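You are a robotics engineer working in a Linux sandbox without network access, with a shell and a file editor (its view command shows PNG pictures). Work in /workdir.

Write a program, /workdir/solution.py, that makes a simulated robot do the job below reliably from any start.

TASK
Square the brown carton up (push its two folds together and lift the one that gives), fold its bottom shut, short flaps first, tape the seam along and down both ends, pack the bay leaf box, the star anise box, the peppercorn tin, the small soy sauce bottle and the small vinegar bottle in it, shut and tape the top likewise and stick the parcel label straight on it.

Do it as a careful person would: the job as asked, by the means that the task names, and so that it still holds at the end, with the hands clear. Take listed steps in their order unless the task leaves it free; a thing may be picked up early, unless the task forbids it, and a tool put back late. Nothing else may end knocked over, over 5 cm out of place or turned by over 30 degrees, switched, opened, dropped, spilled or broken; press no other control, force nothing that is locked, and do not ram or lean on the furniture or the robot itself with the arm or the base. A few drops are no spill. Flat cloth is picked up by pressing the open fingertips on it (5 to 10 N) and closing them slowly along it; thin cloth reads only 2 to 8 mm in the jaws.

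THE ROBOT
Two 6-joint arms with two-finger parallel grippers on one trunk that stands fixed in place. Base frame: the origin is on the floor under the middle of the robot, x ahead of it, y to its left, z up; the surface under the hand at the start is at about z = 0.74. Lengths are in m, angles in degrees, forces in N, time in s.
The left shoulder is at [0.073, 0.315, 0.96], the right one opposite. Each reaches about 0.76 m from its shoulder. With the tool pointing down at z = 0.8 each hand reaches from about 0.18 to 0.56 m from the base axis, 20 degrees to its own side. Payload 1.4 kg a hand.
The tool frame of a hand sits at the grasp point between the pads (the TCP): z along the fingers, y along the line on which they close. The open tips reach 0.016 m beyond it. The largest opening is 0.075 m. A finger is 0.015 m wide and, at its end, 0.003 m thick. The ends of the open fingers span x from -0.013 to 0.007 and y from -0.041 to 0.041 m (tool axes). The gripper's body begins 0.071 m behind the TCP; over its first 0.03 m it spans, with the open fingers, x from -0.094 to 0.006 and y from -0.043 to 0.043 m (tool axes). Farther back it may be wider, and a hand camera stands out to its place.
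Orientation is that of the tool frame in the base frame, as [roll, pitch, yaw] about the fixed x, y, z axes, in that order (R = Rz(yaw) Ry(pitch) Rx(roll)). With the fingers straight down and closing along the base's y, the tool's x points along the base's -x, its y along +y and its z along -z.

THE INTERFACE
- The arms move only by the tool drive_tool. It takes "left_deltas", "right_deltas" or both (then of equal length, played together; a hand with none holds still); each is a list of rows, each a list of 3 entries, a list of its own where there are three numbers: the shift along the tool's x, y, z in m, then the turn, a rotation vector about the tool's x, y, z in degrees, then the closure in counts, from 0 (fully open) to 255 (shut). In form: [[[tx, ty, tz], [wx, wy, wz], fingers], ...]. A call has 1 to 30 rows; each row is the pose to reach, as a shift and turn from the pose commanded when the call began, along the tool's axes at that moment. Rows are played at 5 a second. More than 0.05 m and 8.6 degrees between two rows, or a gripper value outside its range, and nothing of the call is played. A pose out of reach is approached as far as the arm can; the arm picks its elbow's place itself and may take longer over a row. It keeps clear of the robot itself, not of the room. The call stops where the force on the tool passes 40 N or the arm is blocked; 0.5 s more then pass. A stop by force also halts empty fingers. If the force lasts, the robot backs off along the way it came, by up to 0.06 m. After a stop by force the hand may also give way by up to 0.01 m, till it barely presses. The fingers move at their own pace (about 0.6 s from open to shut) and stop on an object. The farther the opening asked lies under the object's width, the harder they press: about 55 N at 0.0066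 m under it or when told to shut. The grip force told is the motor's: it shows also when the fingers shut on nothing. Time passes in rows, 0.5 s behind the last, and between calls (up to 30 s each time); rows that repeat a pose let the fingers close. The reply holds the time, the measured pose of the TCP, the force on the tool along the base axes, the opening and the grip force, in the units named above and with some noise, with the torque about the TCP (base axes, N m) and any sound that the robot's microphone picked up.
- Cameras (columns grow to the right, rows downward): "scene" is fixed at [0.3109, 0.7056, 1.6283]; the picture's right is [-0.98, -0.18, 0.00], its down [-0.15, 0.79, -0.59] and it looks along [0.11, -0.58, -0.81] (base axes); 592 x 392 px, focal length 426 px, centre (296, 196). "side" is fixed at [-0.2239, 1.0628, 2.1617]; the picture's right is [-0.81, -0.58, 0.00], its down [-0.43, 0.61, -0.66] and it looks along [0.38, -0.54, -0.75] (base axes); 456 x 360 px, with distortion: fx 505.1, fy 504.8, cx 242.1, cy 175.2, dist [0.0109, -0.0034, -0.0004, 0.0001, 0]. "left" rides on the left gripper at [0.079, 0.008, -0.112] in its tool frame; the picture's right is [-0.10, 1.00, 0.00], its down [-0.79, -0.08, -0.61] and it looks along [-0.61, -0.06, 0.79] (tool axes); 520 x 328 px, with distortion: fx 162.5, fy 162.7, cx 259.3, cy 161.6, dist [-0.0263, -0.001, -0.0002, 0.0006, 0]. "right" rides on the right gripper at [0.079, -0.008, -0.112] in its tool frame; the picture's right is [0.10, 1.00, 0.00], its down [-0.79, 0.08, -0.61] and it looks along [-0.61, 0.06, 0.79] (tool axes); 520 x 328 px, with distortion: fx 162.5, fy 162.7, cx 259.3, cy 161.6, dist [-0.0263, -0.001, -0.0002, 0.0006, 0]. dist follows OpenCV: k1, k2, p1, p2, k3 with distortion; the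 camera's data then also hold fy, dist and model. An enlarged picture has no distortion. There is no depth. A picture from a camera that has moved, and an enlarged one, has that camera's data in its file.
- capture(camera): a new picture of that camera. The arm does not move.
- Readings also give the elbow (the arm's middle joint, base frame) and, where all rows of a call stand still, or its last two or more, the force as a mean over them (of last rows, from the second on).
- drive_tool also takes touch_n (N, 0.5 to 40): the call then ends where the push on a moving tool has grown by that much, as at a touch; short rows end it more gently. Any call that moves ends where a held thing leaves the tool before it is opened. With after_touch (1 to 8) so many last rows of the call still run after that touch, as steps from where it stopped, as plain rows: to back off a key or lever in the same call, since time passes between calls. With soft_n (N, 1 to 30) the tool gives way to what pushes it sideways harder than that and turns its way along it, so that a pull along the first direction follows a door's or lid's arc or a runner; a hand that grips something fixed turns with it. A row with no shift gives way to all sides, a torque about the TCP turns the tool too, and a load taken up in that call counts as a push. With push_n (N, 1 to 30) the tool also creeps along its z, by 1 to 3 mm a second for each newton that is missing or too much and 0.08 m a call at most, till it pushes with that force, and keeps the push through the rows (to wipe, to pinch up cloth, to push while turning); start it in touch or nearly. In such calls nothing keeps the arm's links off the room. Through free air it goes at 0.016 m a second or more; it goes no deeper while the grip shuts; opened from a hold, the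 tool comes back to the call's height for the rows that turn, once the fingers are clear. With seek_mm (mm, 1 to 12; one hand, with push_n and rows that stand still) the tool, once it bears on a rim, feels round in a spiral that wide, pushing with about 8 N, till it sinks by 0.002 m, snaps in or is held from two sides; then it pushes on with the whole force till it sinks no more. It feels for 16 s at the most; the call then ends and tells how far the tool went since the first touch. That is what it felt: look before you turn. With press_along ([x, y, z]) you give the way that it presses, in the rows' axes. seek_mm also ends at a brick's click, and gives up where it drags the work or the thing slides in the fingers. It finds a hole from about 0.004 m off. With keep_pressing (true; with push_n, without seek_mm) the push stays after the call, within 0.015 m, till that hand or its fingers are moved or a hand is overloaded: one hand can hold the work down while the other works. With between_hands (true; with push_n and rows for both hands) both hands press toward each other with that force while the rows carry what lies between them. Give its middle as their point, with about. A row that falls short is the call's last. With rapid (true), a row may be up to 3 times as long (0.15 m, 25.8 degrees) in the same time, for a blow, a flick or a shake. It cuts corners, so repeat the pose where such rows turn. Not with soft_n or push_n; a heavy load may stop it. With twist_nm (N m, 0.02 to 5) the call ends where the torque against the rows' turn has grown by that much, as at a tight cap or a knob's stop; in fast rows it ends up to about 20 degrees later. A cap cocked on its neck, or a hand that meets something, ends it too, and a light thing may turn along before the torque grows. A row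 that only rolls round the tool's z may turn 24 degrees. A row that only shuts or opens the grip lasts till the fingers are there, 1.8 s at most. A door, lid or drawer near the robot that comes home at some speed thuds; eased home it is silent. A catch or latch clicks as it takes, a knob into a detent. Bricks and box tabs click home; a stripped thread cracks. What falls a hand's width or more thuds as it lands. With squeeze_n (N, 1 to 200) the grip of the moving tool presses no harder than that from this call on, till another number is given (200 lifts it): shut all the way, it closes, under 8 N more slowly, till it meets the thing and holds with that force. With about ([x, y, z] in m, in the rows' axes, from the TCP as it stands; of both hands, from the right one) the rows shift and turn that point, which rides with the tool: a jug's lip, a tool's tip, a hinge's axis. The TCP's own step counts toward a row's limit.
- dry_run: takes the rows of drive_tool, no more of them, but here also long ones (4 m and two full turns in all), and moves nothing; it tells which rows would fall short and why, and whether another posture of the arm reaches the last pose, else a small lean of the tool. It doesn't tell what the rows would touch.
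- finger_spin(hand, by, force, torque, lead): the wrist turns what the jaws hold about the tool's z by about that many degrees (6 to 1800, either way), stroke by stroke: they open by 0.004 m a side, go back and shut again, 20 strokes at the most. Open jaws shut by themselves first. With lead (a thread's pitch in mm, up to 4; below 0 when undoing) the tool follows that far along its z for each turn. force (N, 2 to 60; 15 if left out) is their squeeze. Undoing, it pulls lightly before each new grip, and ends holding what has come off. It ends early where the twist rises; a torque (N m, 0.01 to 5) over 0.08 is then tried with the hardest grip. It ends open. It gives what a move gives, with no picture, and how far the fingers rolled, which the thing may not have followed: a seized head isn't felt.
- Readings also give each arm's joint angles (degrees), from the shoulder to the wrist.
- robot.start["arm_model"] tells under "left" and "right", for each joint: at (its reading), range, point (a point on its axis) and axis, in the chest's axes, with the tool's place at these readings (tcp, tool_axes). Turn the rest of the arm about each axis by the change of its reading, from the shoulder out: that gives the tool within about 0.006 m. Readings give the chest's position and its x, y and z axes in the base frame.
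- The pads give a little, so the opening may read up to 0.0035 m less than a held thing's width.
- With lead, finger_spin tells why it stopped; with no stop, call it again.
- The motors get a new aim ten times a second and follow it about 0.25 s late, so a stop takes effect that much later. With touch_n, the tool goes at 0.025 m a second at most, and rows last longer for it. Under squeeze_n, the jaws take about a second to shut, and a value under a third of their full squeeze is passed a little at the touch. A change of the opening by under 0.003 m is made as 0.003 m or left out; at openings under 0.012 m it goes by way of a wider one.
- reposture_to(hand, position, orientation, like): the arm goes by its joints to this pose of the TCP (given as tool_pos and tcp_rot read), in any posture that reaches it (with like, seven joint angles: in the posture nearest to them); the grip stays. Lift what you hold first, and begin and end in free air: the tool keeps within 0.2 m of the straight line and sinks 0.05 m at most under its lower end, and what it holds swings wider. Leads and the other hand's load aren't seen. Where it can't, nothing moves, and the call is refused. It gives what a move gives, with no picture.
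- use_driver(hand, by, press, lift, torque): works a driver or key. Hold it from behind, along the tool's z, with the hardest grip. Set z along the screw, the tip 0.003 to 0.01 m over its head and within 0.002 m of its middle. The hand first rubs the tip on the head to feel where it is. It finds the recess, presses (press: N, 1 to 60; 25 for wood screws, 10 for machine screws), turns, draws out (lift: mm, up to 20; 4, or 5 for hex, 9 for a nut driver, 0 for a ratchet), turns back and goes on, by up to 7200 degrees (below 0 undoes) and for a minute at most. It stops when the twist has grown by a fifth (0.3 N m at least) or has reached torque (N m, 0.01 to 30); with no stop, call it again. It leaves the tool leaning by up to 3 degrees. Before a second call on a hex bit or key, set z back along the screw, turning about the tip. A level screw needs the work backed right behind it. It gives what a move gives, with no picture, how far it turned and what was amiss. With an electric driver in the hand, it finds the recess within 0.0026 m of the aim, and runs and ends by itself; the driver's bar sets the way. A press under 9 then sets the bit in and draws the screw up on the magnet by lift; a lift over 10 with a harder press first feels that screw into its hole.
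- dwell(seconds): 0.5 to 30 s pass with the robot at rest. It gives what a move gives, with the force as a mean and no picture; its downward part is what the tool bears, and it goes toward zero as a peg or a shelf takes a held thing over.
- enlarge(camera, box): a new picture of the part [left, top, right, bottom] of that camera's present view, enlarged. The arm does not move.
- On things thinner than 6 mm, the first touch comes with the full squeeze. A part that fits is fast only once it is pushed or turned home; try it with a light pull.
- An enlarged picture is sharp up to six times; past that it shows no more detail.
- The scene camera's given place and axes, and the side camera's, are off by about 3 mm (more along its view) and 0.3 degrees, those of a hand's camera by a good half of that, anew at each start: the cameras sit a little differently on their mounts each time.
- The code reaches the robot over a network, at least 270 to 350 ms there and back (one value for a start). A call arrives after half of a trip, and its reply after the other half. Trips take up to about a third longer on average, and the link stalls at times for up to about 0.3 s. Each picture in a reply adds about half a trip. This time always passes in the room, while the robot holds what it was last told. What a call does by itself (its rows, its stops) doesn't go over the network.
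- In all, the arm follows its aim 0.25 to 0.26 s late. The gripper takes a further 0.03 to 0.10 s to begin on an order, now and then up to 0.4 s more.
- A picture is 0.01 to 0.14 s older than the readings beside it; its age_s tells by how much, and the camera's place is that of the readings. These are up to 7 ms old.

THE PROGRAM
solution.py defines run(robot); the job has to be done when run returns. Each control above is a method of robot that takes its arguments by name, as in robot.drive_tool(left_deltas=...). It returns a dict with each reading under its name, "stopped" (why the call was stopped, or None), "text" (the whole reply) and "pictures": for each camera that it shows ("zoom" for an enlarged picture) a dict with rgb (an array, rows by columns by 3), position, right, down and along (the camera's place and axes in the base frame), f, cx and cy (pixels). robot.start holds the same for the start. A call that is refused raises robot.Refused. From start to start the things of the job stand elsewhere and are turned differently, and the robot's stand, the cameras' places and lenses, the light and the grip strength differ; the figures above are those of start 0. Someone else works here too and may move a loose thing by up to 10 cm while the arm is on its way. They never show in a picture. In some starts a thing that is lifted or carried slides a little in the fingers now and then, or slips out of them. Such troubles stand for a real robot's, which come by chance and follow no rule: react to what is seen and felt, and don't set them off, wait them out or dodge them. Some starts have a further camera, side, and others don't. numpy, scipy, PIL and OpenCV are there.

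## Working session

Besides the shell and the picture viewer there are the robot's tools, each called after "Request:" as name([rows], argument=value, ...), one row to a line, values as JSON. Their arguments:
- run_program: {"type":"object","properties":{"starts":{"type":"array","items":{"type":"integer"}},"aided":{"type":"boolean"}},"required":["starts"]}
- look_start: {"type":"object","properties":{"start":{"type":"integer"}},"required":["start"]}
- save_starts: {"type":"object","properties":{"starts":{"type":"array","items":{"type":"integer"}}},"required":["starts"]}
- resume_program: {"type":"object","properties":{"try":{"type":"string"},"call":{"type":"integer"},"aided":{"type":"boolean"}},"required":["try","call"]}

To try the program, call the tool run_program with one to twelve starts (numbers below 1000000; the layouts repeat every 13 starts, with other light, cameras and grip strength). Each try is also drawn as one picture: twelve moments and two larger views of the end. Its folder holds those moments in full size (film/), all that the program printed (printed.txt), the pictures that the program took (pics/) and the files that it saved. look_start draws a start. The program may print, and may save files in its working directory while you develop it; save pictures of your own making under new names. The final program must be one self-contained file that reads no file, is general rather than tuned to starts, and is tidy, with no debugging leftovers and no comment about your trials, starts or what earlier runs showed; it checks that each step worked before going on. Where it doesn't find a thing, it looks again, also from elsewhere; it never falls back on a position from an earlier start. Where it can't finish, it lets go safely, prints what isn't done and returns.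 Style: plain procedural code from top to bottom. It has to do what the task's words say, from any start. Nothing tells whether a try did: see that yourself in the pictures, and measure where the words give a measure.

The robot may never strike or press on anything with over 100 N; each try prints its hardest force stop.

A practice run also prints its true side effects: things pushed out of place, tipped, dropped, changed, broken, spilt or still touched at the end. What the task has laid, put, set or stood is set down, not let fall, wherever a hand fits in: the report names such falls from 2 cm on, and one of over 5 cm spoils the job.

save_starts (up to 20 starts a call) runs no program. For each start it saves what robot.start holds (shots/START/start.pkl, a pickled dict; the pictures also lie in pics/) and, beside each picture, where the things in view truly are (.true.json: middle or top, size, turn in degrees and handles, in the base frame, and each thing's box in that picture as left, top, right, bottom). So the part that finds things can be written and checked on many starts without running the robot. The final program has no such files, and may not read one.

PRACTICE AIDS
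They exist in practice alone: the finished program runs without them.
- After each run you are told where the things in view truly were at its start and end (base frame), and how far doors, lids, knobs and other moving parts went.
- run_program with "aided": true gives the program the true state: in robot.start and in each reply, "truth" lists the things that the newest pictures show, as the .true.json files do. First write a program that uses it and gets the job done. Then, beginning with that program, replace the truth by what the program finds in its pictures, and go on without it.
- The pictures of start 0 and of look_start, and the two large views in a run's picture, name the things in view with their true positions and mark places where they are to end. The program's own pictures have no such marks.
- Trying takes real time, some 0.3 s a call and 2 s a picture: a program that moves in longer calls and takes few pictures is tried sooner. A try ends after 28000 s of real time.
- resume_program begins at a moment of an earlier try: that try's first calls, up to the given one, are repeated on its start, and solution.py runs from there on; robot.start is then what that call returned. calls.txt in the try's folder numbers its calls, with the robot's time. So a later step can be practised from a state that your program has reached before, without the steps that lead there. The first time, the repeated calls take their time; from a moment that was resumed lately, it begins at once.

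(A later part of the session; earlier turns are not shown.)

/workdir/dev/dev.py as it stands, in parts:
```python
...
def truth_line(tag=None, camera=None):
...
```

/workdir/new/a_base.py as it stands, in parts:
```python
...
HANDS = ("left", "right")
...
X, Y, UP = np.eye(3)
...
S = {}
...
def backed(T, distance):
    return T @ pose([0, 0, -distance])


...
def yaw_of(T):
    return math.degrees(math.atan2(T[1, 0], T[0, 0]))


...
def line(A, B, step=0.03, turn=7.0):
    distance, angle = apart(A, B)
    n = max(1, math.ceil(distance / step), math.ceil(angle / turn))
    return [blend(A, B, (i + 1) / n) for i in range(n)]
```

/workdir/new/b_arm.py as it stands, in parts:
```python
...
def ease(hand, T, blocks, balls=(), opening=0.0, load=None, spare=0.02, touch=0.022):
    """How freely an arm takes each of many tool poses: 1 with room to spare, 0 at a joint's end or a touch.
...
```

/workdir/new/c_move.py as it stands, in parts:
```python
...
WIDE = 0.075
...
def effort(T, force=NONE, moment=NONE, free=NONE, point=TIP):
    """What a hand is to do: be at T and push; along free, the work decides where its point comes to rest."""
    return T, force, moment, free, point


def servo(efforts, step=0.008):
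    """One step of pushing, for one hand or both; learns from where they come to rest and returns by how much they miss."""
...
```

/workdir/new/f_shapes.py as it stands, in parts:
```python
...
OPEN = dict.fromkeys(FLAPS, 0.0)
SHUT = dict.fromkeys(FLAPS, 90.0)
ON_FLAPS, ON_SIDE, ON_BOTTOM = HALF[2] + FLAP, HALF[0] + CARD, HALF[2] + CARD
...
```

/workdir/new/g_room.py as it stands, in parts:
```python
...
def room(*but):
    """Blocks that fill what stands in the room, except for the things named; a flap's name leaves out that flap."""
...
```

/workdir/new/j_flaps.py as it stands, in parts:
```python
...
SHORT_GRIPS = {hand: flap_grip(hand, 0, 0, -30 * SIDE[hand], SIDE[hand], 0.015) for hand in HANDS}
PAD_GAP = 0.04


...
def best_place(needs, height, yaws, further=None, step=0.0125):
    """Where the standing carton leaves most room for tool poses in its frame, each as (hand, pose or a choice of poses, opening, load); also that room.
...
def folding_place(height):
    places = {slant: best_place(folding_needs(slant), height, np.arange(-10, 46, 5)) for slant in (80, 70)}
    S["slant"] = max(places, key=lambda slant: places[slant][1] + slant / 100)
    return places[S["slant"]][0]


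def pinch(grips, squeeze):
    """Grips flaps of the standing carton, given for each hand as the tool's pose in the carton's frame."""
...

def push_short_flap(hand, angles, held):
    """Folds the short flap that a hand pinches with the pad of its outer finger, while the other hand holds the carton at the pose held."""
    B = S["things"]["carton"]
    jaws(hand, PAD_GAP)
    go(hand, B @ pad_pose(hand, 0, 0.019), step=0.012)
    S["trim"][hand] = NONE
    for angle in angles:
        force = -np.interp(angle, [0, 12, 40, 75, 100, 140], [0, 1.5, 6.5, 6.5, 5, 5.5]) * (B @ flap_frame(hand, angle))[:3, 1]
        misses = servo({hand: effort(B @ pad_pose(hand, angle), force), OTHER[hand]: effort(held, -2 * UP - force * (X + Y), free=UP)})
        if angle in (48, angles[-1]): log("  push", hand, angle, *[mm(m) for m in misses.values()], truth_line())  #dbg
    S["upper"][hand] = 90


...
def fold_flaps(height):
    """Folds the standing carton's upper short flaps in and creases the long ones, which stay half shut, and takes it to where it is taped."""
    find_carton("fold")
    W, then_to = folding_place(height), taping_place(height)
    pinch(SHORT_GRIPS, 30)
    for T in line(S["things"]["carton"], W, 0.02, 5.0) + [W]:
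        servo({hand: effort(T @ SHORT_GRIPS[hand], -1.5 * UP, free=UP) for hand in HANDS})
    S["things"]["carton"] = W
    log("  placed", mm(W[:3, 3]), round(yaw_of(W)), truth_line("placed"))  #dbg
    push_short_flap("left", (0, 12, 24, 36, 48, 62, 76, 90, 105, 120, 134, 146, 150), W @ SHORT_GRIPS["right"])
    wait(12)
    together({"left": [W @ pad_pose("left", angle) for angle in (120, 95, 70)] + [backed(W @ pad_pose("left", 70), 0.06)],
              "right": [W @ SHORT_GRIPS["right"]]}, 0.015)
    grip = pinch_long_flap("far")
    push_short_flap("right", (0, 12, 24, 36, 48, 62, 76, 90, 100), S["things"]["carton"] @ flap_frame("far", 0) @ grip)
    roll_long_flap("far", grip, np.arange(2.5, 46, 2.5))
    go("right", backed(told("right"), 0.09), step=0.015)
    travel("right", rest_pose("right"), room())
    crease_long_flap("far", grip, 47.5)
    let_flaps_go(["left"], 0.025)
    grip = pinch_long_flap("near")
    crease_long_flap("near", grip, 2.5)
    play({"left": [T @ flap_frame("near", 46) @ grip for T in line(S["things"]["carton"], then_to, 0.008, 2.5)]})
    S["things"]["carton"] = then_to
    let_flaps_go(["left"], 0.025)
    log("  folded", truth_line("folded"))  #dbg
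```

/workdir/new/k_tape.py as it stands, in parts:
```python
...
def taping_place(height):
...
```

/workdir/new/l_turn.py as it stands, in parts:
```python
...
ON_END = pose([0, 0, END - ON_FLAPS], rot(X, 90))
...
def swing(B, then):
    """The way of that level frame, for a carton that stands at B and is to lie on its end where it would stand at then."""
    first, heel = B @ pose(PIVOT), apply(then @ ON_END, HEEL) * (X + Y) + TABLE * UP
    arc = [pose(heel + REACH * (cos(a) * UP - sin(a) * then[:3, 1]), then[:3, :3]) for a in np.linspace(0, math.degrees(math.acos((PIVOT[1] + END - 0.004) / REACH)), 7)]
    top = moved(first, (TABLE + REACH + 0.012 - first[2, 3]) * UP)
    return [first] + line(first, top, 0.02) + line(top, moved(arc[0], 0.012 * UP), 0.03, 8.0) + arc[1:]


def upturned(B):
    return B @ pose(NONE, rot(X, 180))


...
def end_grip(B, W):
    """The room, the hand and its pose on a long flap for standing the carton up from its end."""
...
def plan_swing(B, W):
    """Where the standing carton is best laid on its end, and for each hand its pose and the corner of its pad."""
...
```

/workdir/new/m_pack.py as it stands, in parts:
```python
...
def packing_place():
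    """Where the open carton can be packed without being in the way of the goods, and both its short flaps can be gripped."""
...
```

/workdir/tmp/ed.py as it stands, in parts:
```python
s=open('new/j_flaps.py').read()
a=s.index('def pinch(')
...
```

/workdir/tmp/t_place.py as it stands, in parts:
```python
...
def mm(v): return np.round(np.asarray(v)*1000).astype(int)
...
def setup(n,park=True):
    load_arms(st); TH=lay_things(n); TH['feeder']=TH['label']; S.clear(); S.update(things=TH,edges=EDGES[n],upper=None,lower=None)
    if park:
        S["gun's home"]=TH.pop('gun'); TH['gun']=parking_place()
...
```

```bash
cd /workdir && cat new/m_pack.py new/z_run.py dev/dev.py dev/stub.py
```

```text
# ---------------------------------------------------------------- packing

PAD, FLOOR = np.array([-0.004, 0.0, 0.006]), CARD - HALF[2]
HOLDS = {"bay leaf box": (0.022, 0.048, 14), "star anise box": (0.029, 0.045, 14), "peppercorn tin": (0.044, 0.05, 20),
         "small soy sauce bottle": (0.078, 0.025, 25), "small vinegar bottle": (0.078, 0.025, 25)}


def good_grip(name, lean, along=0.0, tilt=0.0):
    """The tool's pose in the frame of one of the goods, closing across it and leaning toward its -y."""
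    return tip_at([0, along, HOLDS[name][0] - GOODS[name]["size"][2] / 2], rot(Y, tilt) @ leaning(-90, lean), PAD)


def slots():
    """For each of the goods its pose in the carton as it is let go, and the grip that gets it there.

    All keep out of the left end, which the short flap there swings through."""
    def by_reach(*names):
        return sorted(names, key=lambda name: np.linalg.norm((S["things"][name][:3, 3] - ARM["left"]["point"][0])[:2]) if name in S["things"] else 0)

    (lower, upper), (near, far), places = by_reach(*list(GOODS)[:2]), by_reach(*list(GOODS)[3:]), {}
    for name, x, y, z, tilt, lean in (("peppercorn tin", -0.04, -0.072, 0, 17, 43), (near, 0.025, 0.016, -CARD, -4, -7), (lower, 0.031, None, 0, -14, 40),
                                      (far, -0.03, 0.008, -CARD, 6, -4), (upper, 0.029, None, GOODS[lower]["size"][2], -12, 40)):
        size = GOODS[name]["size"]
        middle = y or max(-0.067, size[1] / 2 + 0.009 - HALF[1])
        P = pose([x, middle, FLOOR + z + size[0] / 2 * sin(abs(tilt))], rot(Y, tilt)) @ pose(size[2] / 2 * UP)
        places[name] = P, good_grip(name, lean, 0 if y else -0.067 - middle)
    return places


def entry(P, grip):
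    """Poses of the tool from over the flaps down to a slot; a steep hand leans more while it is high up, where the wrist would be at its end."""
    T, rise = P @ grip, ON_FLAPS + 0.025 - P[2, 3] + np.linalg.norm(grip[:3, 3]) / 2 + 0.02
    more = max(0, 24 + math.degrees(math.asin(grip[1, 2])))
    return [tip_at(apply(T, PAD) + height * UP, rot(X, -more * ramp(height, 0.07, rise)) @ T[:3, :3], PAD) for height in (rise, 0.75 * rise, 0.5 * rise, 0.25 * rise, 0.012, 0.003, 0)]


def good_balls(name):
    x, y, z = GOODS[name]["size"] / 2
    return np.array([[0, b * (y - x), c * max(z - x, 0), 1.15 * x] for b in (-1, 1) for c in (-1, 1)])


def ways_to_take(name, grips):
    """The frames that one of the goods can be given where it stands, each with each of the grips, and the room that the hand has for them."""
    T = S["things"][name]
    frames = np.repeat(T @ pose(NONE, rot(UP, np.arange(0.0, 360, 10 if GOODS[name]["round"] else 180))), len(grips), 0)
    grips = np.tile(grips, (len(frames) // len(grips), 1, 1))
    blocks = room(name)
    score = np.min([ease("left", moved(frames @ grips, above * UP), blocks, (), HOLDS[name][1] + 0.02) for above in (0, 0.04, 0.09)], 0)
    return frames, grips, score


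def any_grips(name):
    grips = np.array([good_grip(name, lean, along, tilt) for lean in range(-10, 56, 5) for along in ([0] if GOODS[name]["round"] else (-0.012, 0, 0.012)) for tilt in (0, -14, 14)])
    return grips, 1.2 * np.abs(grips[:, 2, 1])


def take_good(name, grips, flaws):
    """Grips one of the goods with the best of some grips and lifts it; returns that grip."""
    _, wide, squeeze = HOLDS[name]
    for _ in range(5):
        frames, options, score = ways_to_take(name, grips)
        k = (np.minimum(score, 0.75) + 0.1 * score - np.resize(flaws, len(score))).argmax()
        log("  take", name, "score", score[k].round(2), "tool", (frames[k] @ options[k])[:3, 2])  #dbg
        travel("left", moved(frames[k] @ options[k], 0.085 * UP), room(), WIDE)
        if not look_again(name, ["left"]):
            continue
        now = S["things"][name]
        T = pose(now[:3, 3], rot(UP, 0 if GOODS[name]["round"] else wrap(yaw_of(now) - yaw_of(frames[k]), 180)) @ frames[k][:3, :3]) @ options[k]
        S["opening"]["left"] = min(wide + 0.024, WIDE)
        go("left", moved(T, 0.035 * UP), step=0.015)
        settle("left", moved(T, 0.035 * UP))
        go("left", moved(told("left"), -0.035 * UP), step=0.01)
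        settle("left", T, 3)
        jaws("left", 0.0, squeeze_n=squeeze)
        log("  took", width("left"), mm(tip_of("left") - apply(T, TIP)))  #dbg
        if -0.006 < width("left") - wide < 0.009:
            S["things"].pop(name)
            S["load"]["left"] = carried(inv(options[k]), good_balls(name))
            go("left", moved(T, 0.01 * UP), moved(T, 0.1 * UP), step=0.02)
            return options[k]
        jaws("left", min(wide + 0.024, WIDE))
        go("left", moved(T, 0.09 * UP), step=0.02)
    raise Trouble(f"the {name} could not be gripped")


def put_good(name, P, way):
    """Takes what the left hand holds along a way of tool poses to the pose P, lets it go and comes back."""
    for T in way[:1] + way[:-1]:
        miss = servo({"left": effort(T)}, 0.015)["left"]
        if np.abs(miss).max() > 0.005: log("  down", mm(T[2, 3] - way[-1][2, 3]), mm(miss), width("left"))  #dbg
    servo({"left": effort(way[-1], -1.5 * UP, free=UP)})
    log("  put", mm(tip_of("left") - apply(way[-1], TIP)), width("left"))  #dbg
    jaws("left", width("left") + 0.01)
    S["load"]["left"], S["things"][name] = None, pose(P[:3, 3], rot(UP, yaw_of(P)))
    for T in way[-3::-1]:
        servo({"left": effort(T)}, 0.02)


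def staging_place(name, grips):
    """A free place on the table where one of the goods can be both put down and taken with these grips."""
    size, blocks = GOODS[name]["size"], room() + [block(S["things"]["tray"], [-0.095, -0.155, -0.012], [0.095, 0.155, 0.02])]
    P = flat_poses(lattice((S["edges"][0] + 0.06, -0.1), (0.58, 0.68), 0.025, np.arange(0, 360, 15)), TABLE + size[2] / 2)
    score = (gaps(P[:, :3, 3], blocks[1:]) - size[1] / 2) / 0.04
    for grip, above in itertools.product(grips, (0, 0.1)):
        P, score = P[score > 0.3], score[score > 0.3]
        score = np.minimum(score, ease("left", moved(P @ grip, above * UP), blocks[:-1], (), WIDE))
    return P[score.argmax()]


def pack_good(name, P, grip):
    if ways_to_take(name, grip[None])[2].max() < 0.45:
        first = take_good(name, *any_grips(name))
        aside = staging_place(name, [first, grip])
        log("  staging", mm(aside[:2, 3]))  #dbg
        way = [moved(aside @ first, height * UP) for height in (0.09, 0.04, 0.012, 0.003, 0)]
        travel("left", way[0], room())
        put_good(name, aside, way)
    take_good(name, grip[None], [0])
    for _ in range(4):
        travel("left", S["things"]["carton"] @ entry(P, grip)[0], room())
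        if find_carton("pack"):
            break
    put_good(name, S["things"]["carton"] @ P, [S["things"]["carton"] @ T for T in entry(P, grip)])
    shot(name, "left"); log("  in", name, mm(apply(inv(true_carton()), D["recent"][name]["centre"] + D["shift"]) - P[:3, 3]) if name in D["recent"] else "", truth_line())  #dbg


def next_good(places):
    """Of the goods still to be packed, the one that is freest to take; the upper box waits for the lower."""
    lowest_box = min(GOODS, key=lambda name: places[name][0][2, 3] if name in places and not GOODS[name]["round"] else 9)
    ready = [name for name in places if GOODS[name]["round"] or name == lowest_box]
    scores = [max(min(ways_to_take(name, places[name][1][None])[2].max(), 0.7), min(ways_to_take(name, any_grips(name)[0])[2].max(), 0.7) - 0.25) for name in ready]
    return ready[np.argmax(scores)]


def pack():
    places = slots()
    while places:
        name = next_good(places)
        pack_good(name, *places.pop(name))
    for name in GOODS:
        S["things"].pop(name)
    travel("left", rest_pose("left"), room())


def packing_place():
    """Where the open carton can be packed without being in the way of the goods, and both its short flaps can be gripped."""
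    places, blocks = slots(), room("carton", *GOODS)
    takes = [frames @ grips for name in places if name in S["things"] for frames, grips, _ in [ways_to_take(name, np.array([good_grip(name, lean) for lean in (10, 25, 40)]))]]

    def further(B):
        return min([ease("left", T, blocks + [block(B, [-ON_SIDE, -END, -0.1], [ON_SIDE, END, ON_FLAPS])], (), WIDE, spare=0.03).max() for T in takes] + [1])

    needs = [("left", entry(P, grip)[k], HOLDS[name][1] + 0.01, None) for name, (P, grip) in places.items() for k in (-1, 2, 0)]
    needs += [(hand, T, 0.045, None) for hand in HANDS for T in (SHORT_GRIPS[hand], backed(SHORT_GRIPS[hand], 0.06))]
    return best_place(needs, ON_BOTTOM, np.arange(10, 81, 10), further)[0]
# ---------------------------------------------------------------- the job

STEPS = [
    ("look at the table", survey),
    ("lay the tape gun ready", park_gun),
    ("square the carton up", square_up),
    ("stand the carton on its top flaps", lambda: stand_up(ON_FLAPS)),
    ("fold its bottom flaps", lambda: fold_flaps(ON_FLAPS)),
    ("tape its bottom", tape_seam),
    ("turn it over", turn_over),
    ("pack the goods", pack),
    ("fold its top flaps", lambda: fold_flaps(ON_BOTTOM)),
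    ("tape its top", tape_seam),
]


def let_go():
    pass


def run(robot):
    begin(robot)
    for n, (what, step) in enumerate(STEPS):
        if skip(n):  #dbg
            continue  #dbg
        try:
            step()
        except (Trouble, robot.Refused) as trouble:
            failed(trouble)  #dbg
            print(f"Stopped: {trouble}. Not done: " + "; ".join(what for what, _ in STEPS[n:]) + ".")
            let_go()
            return
        checkpoint(n)  #dbg
    print("The carton is packed, taped and labelled.")
# ---------------------------------------------------------------- development only
import pickle, copy, os, time, traceback
np.set_printoptions(precision=3, suppress=True, linewidth=220)
LOG = open("log.txt", "w"); SHOTS = []; D = dict(truth={}, fresh={}, shift=np.zeros(3), n=0, kept=[])
def mm(v): return np.round(np.asarray(v) * 1000).astype(int) if np.ndim(v) else round(v * 1000)
def log(*a):
    print(" ".join(" ".join(str(x) for x in a).split()).replace("[ ", "["), file=LOG, flush=True)
def said(): return " ".join(l for l in S["reply"]["text"].split("\n") if not l.startswith(("left", "right", "chest", "time")))
def after_call(paths):
    s = said()
    if s and s not in ("heard: rip",) and "roll_to" not in [f.name for f in traceback.extract_stack()]: log("   said", S["reply"]["time_s"], s[:200])
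    D["rips"] = D.get("rips", 0) + s.count("rip")
def note(reply):
    D["fresh"] = {t["name"]: t for t in reply.get("truth") or []}; D["truth"].update(D["fresh"]); D["recent"] = {**D.get("recent", {}), **D["fresh"]}
def after_look(reply, picture): note(reply)
def aided(): return bool(D["truth"])
TRUE_NAMES = {"gun": "red tape gun", "label": "parcel label", "carton": "brown carton"}
def true_miss(name, T):
    t = D["truth"].get(TRUE_NAMES.get(name, name))
    if not t: return ""
    e = T[:2, 3] - t["centre"][:2]
    if name == "carton" and not S["upper"]: D["shift"] = np.r_[e, 0]
    return f"miss {mm(e)} {wrap(yaw_of(T) - t['yaw'] - 90 * (name == 'carton')):.0f}"
def keep(tag, im):
    im = cv2.resize(np.ascontiguousarray(im[..., ::-1]), (520, 344), interpolation=cv2.INTER_AREA)
    cv2.putText(im, tag, (4, 16), cv2.FONT_HERSHEY_SIMPLEX, 0.55, (0, 255, 255), 2); SHOTS.append(im)
    k = (len(SHOTS) - 1) // 9 * 9; ims = SHOTS[k:k + 9]; n = 3 if len(ims) > 4 else 2
    ims = ims + [np.zeros_like(im)] * (-len(ims) % n)
    cv2.imwrite(f"m{k//9}.jpg", np.vstack([np.hstack(ims[i:i + n]) for i in range(0, len(ims), n)]), [1, 88])
def shot(tag, camera=None, place=None, radius=0.2):
    camera = camera or list(S["whole"])[-1]
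    camera = camera if camera in HANDS or camera in S["whole"] else "scene"
    place = S["things"]["carton"][:3, 3] + 0.03 * UP if place is None else place
    picture = look(camera, place, radius); keep(tag, picture["rgb"]); return picture
def peek(camera="scene"): note(S["robot"].capture(camera=camera))
def true_carton():
    """The carton's pose from the truth, shifted into the program's own frame; its way up is what the program believes."""
    B, f = S["things"]["carton"], D["recent"]
    t = f.get("brown carton inside")
    if abs(B[2, 2]) > 0.9 and not t and "brown carton" in f:
        t = f["brown carton"]; yaw, mine = t["yaw"] + 90, yaw_of(B)
        xy = min((np.array(t["centre"][:2]) + s * 0.0768 * rot(UP, yaw)[:2, 0] for s in (1, -1)), key=lambda p: np.linalg.norm(p - B[:2, 3]))
    elif abs(B[2, 2]) > 0.9 and t:
        xy, yaw = np.array(t["top"][:2]), t["yaw"] + 90; mine = yaw_of(B)
    elif abs(B[2, 1]) > 0.9 and "brown carton" in f:
        t = f["brown carton"]; yaw, mine = t["yaw"], yaw_of(B)
        xy = min((np.array(t["centre"][:2]) + s * 0.0768 * rot(UP, yaw)[:2, 0] for s in (1, -1)), key=lambda p: np.linalg.norm(p - B[:2, 3]))
    elif abs(B[2, 0]) > 0.9 and "brown carton" in f:
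        t = f["brown carton"]; xy, yaw = np.array(t["centre"][:2]), t["yaw"] + 90; mine = math.degrees(math.atan2(-B[1, 2], -B[0, 2]))
    else: return None
    return pose([*(xy + D["shift"][:2]), B[2, 3]], rot(UP, wrap(yaw - mine, 180)) @ B[:3, :3])
def truth_line(tag=None, camera=None):
    if not (aided() and CHATTY): return ""
    D["recent"] = {}
    shot(tag, camera) if tag else peek()
    f = D["recent"]; t = f.get("brown carton inside") or f.get("brown carton"); s = ""
    if t: s = f"c={mm(np.array((t.get('top') or t['centre'])) + D['shift'])} y={t['yaw'] + 90:.0f} t={f.get('brown carton', {}).get('tilt', '')} "
    for n in ("left", "right", "back"):
        if f"brown carton {n} wall" in f: s += f"{n[0]}w={f[f'brown carton {n} wall']['now']:.0f} "; break
    for end in ("bottom", "top"):
        s += end[0].upper() + ":" + ",".join(f"{n[0]}{f[k]['now']:.0f}" for n in ("left", "right", "front", "back") for k in [f"brown carton {n} {end} flap"] if k in f) + " "
    return s
def record(tag, pictures):
    D["n"] += 1
    pickle.dump(dict(tag=tag, pictures=[{k: v for k, v in p.items() if k != "colours"} for p in pictures], truth=D["recent"], shift=D["shift"], true=true_carton() if aided() and S["upper"] else None, all=D["truth"],
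                     S={k: S.get(k) for k in ("things", "upper", "lower", "edges", "wood")}), open(f"rec{D['n']:02d}.pkl", "wb"))
def skip(n):
    if n == 0 and RESUME:
        robot = S["robot"]; state, arm, read, d = pickle.load(open(f"/workdir/runs/{RESUME[0]}/ck{RESUME[1]}.pkl", "rb"))
        S.update(state, robot=robot); ARM.update(arm); READ.update(read); D.update(d, n=0)
    if n == 0 and not RESUME: note(S["robot"].start)
    return bool(RESUME) and n <= RESUME[1] or n > LAST
def checkpoint(n):
    wait(0.5); log(f"CHECK {n} {STEPS[n][0]} t={S['reply']['time_s']} cpu={time.process_time():.0f}")
    pickle.dump(({k: v for k, v in S.items() if k not in ("robot", "last seen in")}, ARM, READ, D), open(f"ck{n}.pkl", "wb"))
def failed(trouble):
    log("FAILED", trouble, traceback.format_exc().split("\n")[-12:-2:2])
    log("  last:", [l[:260] for l in S["reply"]["text"].split("\n") if "reach" in l or "stop" in l or "joint" in l])
    if "carton" in S["things"]:
        for camera in S["whole"]: shot("failed", camera, radius=0.3)
_load_arms = load_arms
def load_arms(start):
    if RESUME:
        state, arm, read, d = pickle.load(open(f"/workdir/runs/{RESUME[0]}/ck{RESUME[1]}.pkl", "rb")); ARM.update(arm); READ.update(read)
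    else: _load_arms(start)
def true_roller():
    if not (aided() and CHATTY): return ""
    D["recent"] = {}; peek(list(S["whole"])[-1]); t = D["recent"].get("red tape gun"); B = true_carton()
    if not t or B is None: return ""
    G = here("right") @ inv(WORKING); c = np.array(t["centre"]); d = np.array(t["handles"][0]) - c
    R = Rot.align_vectors([unit(d), G[:3, 2]], [unit([-0.094, -0.017, 0]), [0, 0, 1]], [100, 1])[0].as_matrix()
    return f"true {mm(apply(inv(B), c + D['shift'] + R @ ROLLER))} box {mm(apply(inv(S['things']['carton']), B[:3, 3])[:2])}"
def find_carton(tag=""):
    D["recent"] = {}
    before = S["things"]["carton"]
    pictures = glance(before[:3, 3], 0.22); record(tag, pictures)
    B = true_carton(); B = before if B is None else B; S["things"]["carton"] = B
    log("  carton", mm(B[:3, 3]), "moved", mm(B[:2, 3] - before[:2, 3]), round(apart(before, B)[1]))
    return apart(before, B)[0] < 0.02
```

```bash
cd /workdir && cat tmp/t_turn.py tmp/t_place.py tmp/nl.py
```

```text
exec(open('/workdir/tmp/t_place.py').read().split("if __name__=='__main__':\n  for")[0])
log=lambda *a:None
for n in range(13):
    t=time.time(); setup(n); folding_place(ON_FLAPS); B=taping_place(ON_FLAPS); S['things']['carton']=B; S['upper']=dict(SHUT); S['lower']=dict(OPEN)
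    W=packing_place(); t1=time.time()
    then,grips=plan_swing(B,W); way=swing(B,then)
    sc=[min(ease(h,np.array(way)@T,room('carton'),(),WIDE)) for h,(T,c) in grips.items()]
    e=end_grip(upturned(then@ON_END),W)
    print(n,mm(B[:2,3]),round(yaw_of(B)),'then',mm(then[:2,3]),round(yaw_of(then)),np.round(sc,2),'| W',mm(W[:2,3]),round(yaw_of(W)),round(e[0],2),e[1],mm(e[2][:2,3]),e[2][1,2].round(2),'t',round(time.time()-t1))
exec(open('/workdir/tmp/tb.py').read().split("if __name__")[0])
def mm(v): return np.round(np.asarray(v)*1000).astype(int)
if not os.path.exists('tmp/edges.pkl'):
    pickle.dump([table_edges([p for p in shotpics(n) if p['camera'] not in HANDS]) for n in range(13)],open('tmp/edges.pkl','wb'))
EDGES=pickle.load(open('tmp/edges.pkl','rb'))
def setup(n,park=True):
    load_arms(st); TH=lay_things(n); TH['feeder']=TH['label']; S.clear(); S.update(things=TH,edges=EDGES[n],upper=None,lower=None)
    if park:
        S["gun's home"]=TH.pop('gun'); TH['gun']=parking_place()
if __name__=='__main__':
  for n in range(13):
    t=time.time(); print(n,np.round(EDGES[n],2)); setup(n); folding_place(ON_FLAPS)
    for k in GOODS: S['things'].pop(k)
    folding_place(ON_BOTTOM); print('   t',round(time.time()-t,1))
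import glob,pickle,json,sys,time,os
for f in sorted(glob.glob('/workdir/new/[a-y]_*.py')): exec(compile(open(f).read(),f,'exec'))
np.set_printoptions(precision=3,suppress=True,linewidth=220)
log=print
st=pickle.load(open('/workdir/shots/0/start.pkl','rb')); load_arms(st)
def layout(n):
    D={}
    for f in glob.glob(f'/workdir/shots/{n}/pics/*.true.json'):
        for t in json.load(open(f))['things']: D[t['name']]=t
    if 'brown carton' not in D:
        t=D['brown carton inside']; D['brown carton']=dict(centre=list(np.round(np.array(t['top'])+rot(UP,t['yaw']+90)@[0.044,0,-0.076],3)),yaw=t['yaw'])
    return D
def rawpic(path):
    c=json.load(open(path.replace('.png','.json'))); c={k:(np.array(v) if isinstance(v,list) else v) for k,v in c.items()}
    c['rgb']=cv2.imread(path)[...,::-1].copy(); return c
LAY=pickle.load(open('/workdir/tmp/L.pkl','rb'))
def lay_things(n):
    D=LAY[n]; t=D['brown carton']; C=placed(*t['centre'][:2],TABLE,t['yaw']+90); TH={'carton':C}
    g=D.get('red tape gun'); TH['gun']=placed(*g['centre'][:2],GUN_LYING,g['yaw']) if g else C@placed(0,-0.345,0.029,0)
    l=D['parcel label']; TH['label']=placed(*l['centre'][:2],0.815,l['yaw'])
    TH['board']=pickle.load(open('/workdir/tmp/boards.pkl','rb'))[n]
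    for k,gd in GOODS.items():
        if k in D: TH[k]=placed(*D[k]['centre'][:2],0.744+gd['size'][2]/2,D[k]['yaw'])
    return TH
def lay_blocks(TH,but=()):
    bl=[block(pose(),[0.2,-1,0.6],[1.2,1,TABLE]),block(TH['label'],[-0.06,-0.03,-0.075],[0.06,0.087,0.0]),block(TH['label'],[-0.038,-0.057,-0.002],[0.038,0,0.0]),block(TH['board'],[-0.16,-0.21,-0.05],[0.16,0.21,0.003])]
    bl[-1]=block(TH['board'],[-0.212,0,-0.1],[0.212,0.305,0.003])
    if 'gun' not in but: bl+=gun_blocks(TH['gun'])
    return bl+[block(TH[k],-g['size']/2,g['size']/2) for k,g in GOODS.items() if k in TH and k not in but]
def mm(v): return np.round(np.asarray(v)*1000).astype(int)
def resume(run,n):
    state,arm,read,d=pickle.load(open(glob.glob(f'/workdir/runs/{run}*/ck{n}.pkl')[0],'rb')); S.update(state); ARM.update(arm); READ.update(read)
def why(hand,T,blocks,balls=(),opening=0.0,load=None):
    q,r,links=postures(ARM[hand],T[None]); own=hand_balls(opening)
    if load is not None: own=np.vstack([own,load])
    P=np.vstack([apply(T,own[:,:3]),links[0]]); R=np.r_[own[:,3],LINK_RADII]; out=[]
    for i,b in enumerate(list(blocks)+TRUNK):
        g=gaps(P,[b])-R; out.append((g.min(),f'block{i}',g.argmin()))
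    for i,b in enumerate(balls):
        g=np.linalg.norm(P-b[:3],axis=1)-R-b[3]; out.append((g.min(),f'ball{i}',g.argmin()))
    return f"q={q[0].round()} room={r[0]:.0f} "+' '.join(f"{n}:{g*1000:.0f}@{('link%d'%(k-len(own))) if k>=len(own) else mm(own[k,:3])}" for g,n,k in sorted(out)[:3])
```

```bash
cd /workdir && python - <<'E'
import re
p='new/j_flaps.py'; s=open(p).read()
s=s.replace('''def push_short_flap(hand, angles, held):''','''def slide_to(W):
    """Pinches both short flaps, which squares the open carton, and slides it to W."""
    pinch(SHORT_GRIPS, 30)
    for T in line(S["things"]["carton"], W, 0.02, 5.0) + [W]:
        servo({hand: effort(T @ SHORT_GRIPS[hand], -1.5 * UP, free=UP) for hand in HANDS})
    S["things"]["carton"] = W
    log("  placed", mm(W[:3, 3]), round(yaw_of(W)), truth_line("placed"))  #dbg


def push_short_flap(hand, angles, held):''')
s=s.replace('''    pinch(SHORT_GRIPS, 30)
    for T in line(S["things"]["carton"], W, 0.02, 5.0) + [W]:
        servo({hand: effort(T @ SHORT_GRIPS[hand], -1.5 * UP, free=UP) for hand in HANDS})
    S["things"]["carton"] = W
    log("  placed", mm(W[:3, 3]), round(yaw_of(W)), truth_line("placed"))  #dbg
    push_short_flap("left"''','''    slide_to(W)
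    push_short_flap("left"''')
s=s.replace('''PAD_GAP = 0.04
''','''SLIDING_NEEDS = [(hand, T, 0.045, None) for hand in HANDS for T in (SHORT_GRIPS[hand], backed(SHORT_GRIPS[hand], 0.06))]
PAD_GAP = 0.04
''')
open(p,'w').write(s)
p='new/m_pack.py'; s=open(p).read()
s=s.replace('''    needs += [(hand, T, 0.045, None) for hand in HANDS for T in (SHORT_GRIPS[hand], backed(SHORT_GRIPS[hand], 0.06))]
    return best_place(needs, ON_BOTTOM''','''    return best_place(needs + SLIDING_NEEDS, ON_BOTTOM''')
open(p,'w').write(s)
E
cat > tmp/t_turn2.py <<'E'
exec(open('/workdir/tmp/t_place.py').read().split("if __name__=='__main__':\n  for")[0])
log=lambda *a:None
for n in range(0,13,2):
    t=time.time(); setup(n); folding_place(ON_FLAPS); B=taping_place(ON_FLAPS); S['things']['carton']=B; S['upper']=dict(SHUT); S['lower']=dict(OPEN)
    P=packing_place(); print(n,'pack',mm(P[:2,3]),round(yaw_of(P)))
    for yaws in ([0,10],[20,30],[40,50]):
        t1=time.time()
        W,ws=best_place(SLIDING_NEEDS,ON_BOTTOM,yaws)
        then,grips=plan_swing(B,W); way=swing(B,then)
        sc=[min(ease(h,np.array(way)@T,room('carton'),(),WIDE)) for h,(T,c) in grips.items()]
        e=end_grip(upturned(then@ON_END),W)
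        print('  ',mm(B[:2,3]),round(yaw_of(B)),'then',mm(then[:2,3]),round(yaw_of(then)),np.round(sc,2),'| W',mm(W[:2,3]),round(yaw_of(W)),round(ws,2),'end',round(e[0],2),e[1],mm(e[2][:2,3]),e[2][1,2].round(2),'t',round(time.time()-t1))
E
python tmp/t_turn2.py
```

```text
0 pack [378 153] 20
   [ 490 -148] 45 then [ 465 -160] 60 [0.85 0.88] | W [378 -60] 0 1.0 end 0.56 right [-77 -60] 0.64 t 1
   [ 490 -148] 45 then [515  15] 90 [0.85 0.84] | W [440  78] 20 1.0 end 0.43 right [-77  40] 0.5 t 1
   [ 490 -148] 45 then [515 -60] 100 [0.85 0.79] | W [403 140] 40 0.88 end 0.61 right [-77  60] 0.5 t 1
2 pack [415  78] 20
   [ 503 -110] 45 then [515 -35] 70 [0.82 0.94] | W [390 -60] 0 1.0 end 0.59 right [-77 -20] 0.64 t 1
   [ 503 -110] 45 then [540 -35] 80 [0.82 0.91] | W [440  78] 20 1.0 end 0.43 right [-77  40] 0.5 t 1
   [ 503 -110] 45 then [540 -60] 70 [0.82 0.94] | W [440  90] 40 0.85 end 0.47 right [-77  60] 0.64 t 1
4 pack [340 115] 30
   [465 -10] 45 then [440 -10] 80 [0.76 0.94] | W [378 -60] 0 1.0 end 0.34 right [-77 -60] 0.64 t 1
   [465 -10] 45 then [440  65] 130 [0.65 0.68] | W [440  78] 20 1.0 end 0.43 right [-77  40] 0.5 t 1
   [465 -10] 45 then [465 -10] 110 [0.76 0.81] | W [403 140] 40 0.88 end 0.52 right [-77  60] 0.64 t 1
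6 pack [365  65] 40
   [ 465 -160] 45 then [440 -10] 80 [0.87 0.86] | W [378 -60] 0 1.0 end 0.34 right [-77 -60] 0.64 t 1
   [ 465 -160] 45 then [ 465 -135] 60 [0.87 0.94] | W [390 103] 20 0.99 end 0.21 right [-77 -60] 0.64 t 1
   [ 465 -160] 45 then [440  15] 130 [0.29 0.74] | W [390 128] 40 0.85 end 0.51 right [-77  20] 0.34 t 0
8 pack [340 140] 40
   [ 478 -135] 45 then [ 440 -110] 50 [0.84 1.  ] | W [378 -60] 0 1.0 end 0.34 right [-77 -60] 0.64 t 1
   [ 478 -135] 45 then [ 440 -110] 70 [0.84 0.85] | W [415  90] 20 1.0 end 0.09 right [-77 -60] 0.64 t 1
   [ 478 -135] 45 then [440  65] 120 [0.79 0.79] | W [403 140] 40 0.88 end 0.31 right [-77  60] 0.64 t 1
10 pack [340  28] 30
   [ 465 -160] 45 then [ 465 -160] 60 [0.87 0.88] | W [378 -60] 0 1.0 end 0.56 right [-77 -60] 0.64 t 1
   [ 465 -160] 45 then [ 465 -135] 70 [0.87 0.85] | W [440  65] 20 0.99 end 0.29 right [-77 -60] 0.64 t 1
   [ 465 -160] 45 then [440 -60] 120 [0.72 0.74] | W [428  65] 40 0.82 end 0.56 right [-77  60] 0.64 t 1
12 pack [390 178] 40
   [ 465 -148] 45 then [ 465 -160] 60 [0.86 0.88] | W [378 -60] 0 1.0 end 0.56 right [-77 -60] 0.64 t 1
   [ 465 -148] 45 then [465  65] 110 [0.81 0.78] | W [440  78] 20 1.0 end 0.43 right [-77  40] 0.5 t 1
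   [ 465 -148] 45 then [465 -85] 120 [0.75 0.75] | W [403 140] 40 0.88 end 0.63 right [-77  60] 0.64 t 1
```

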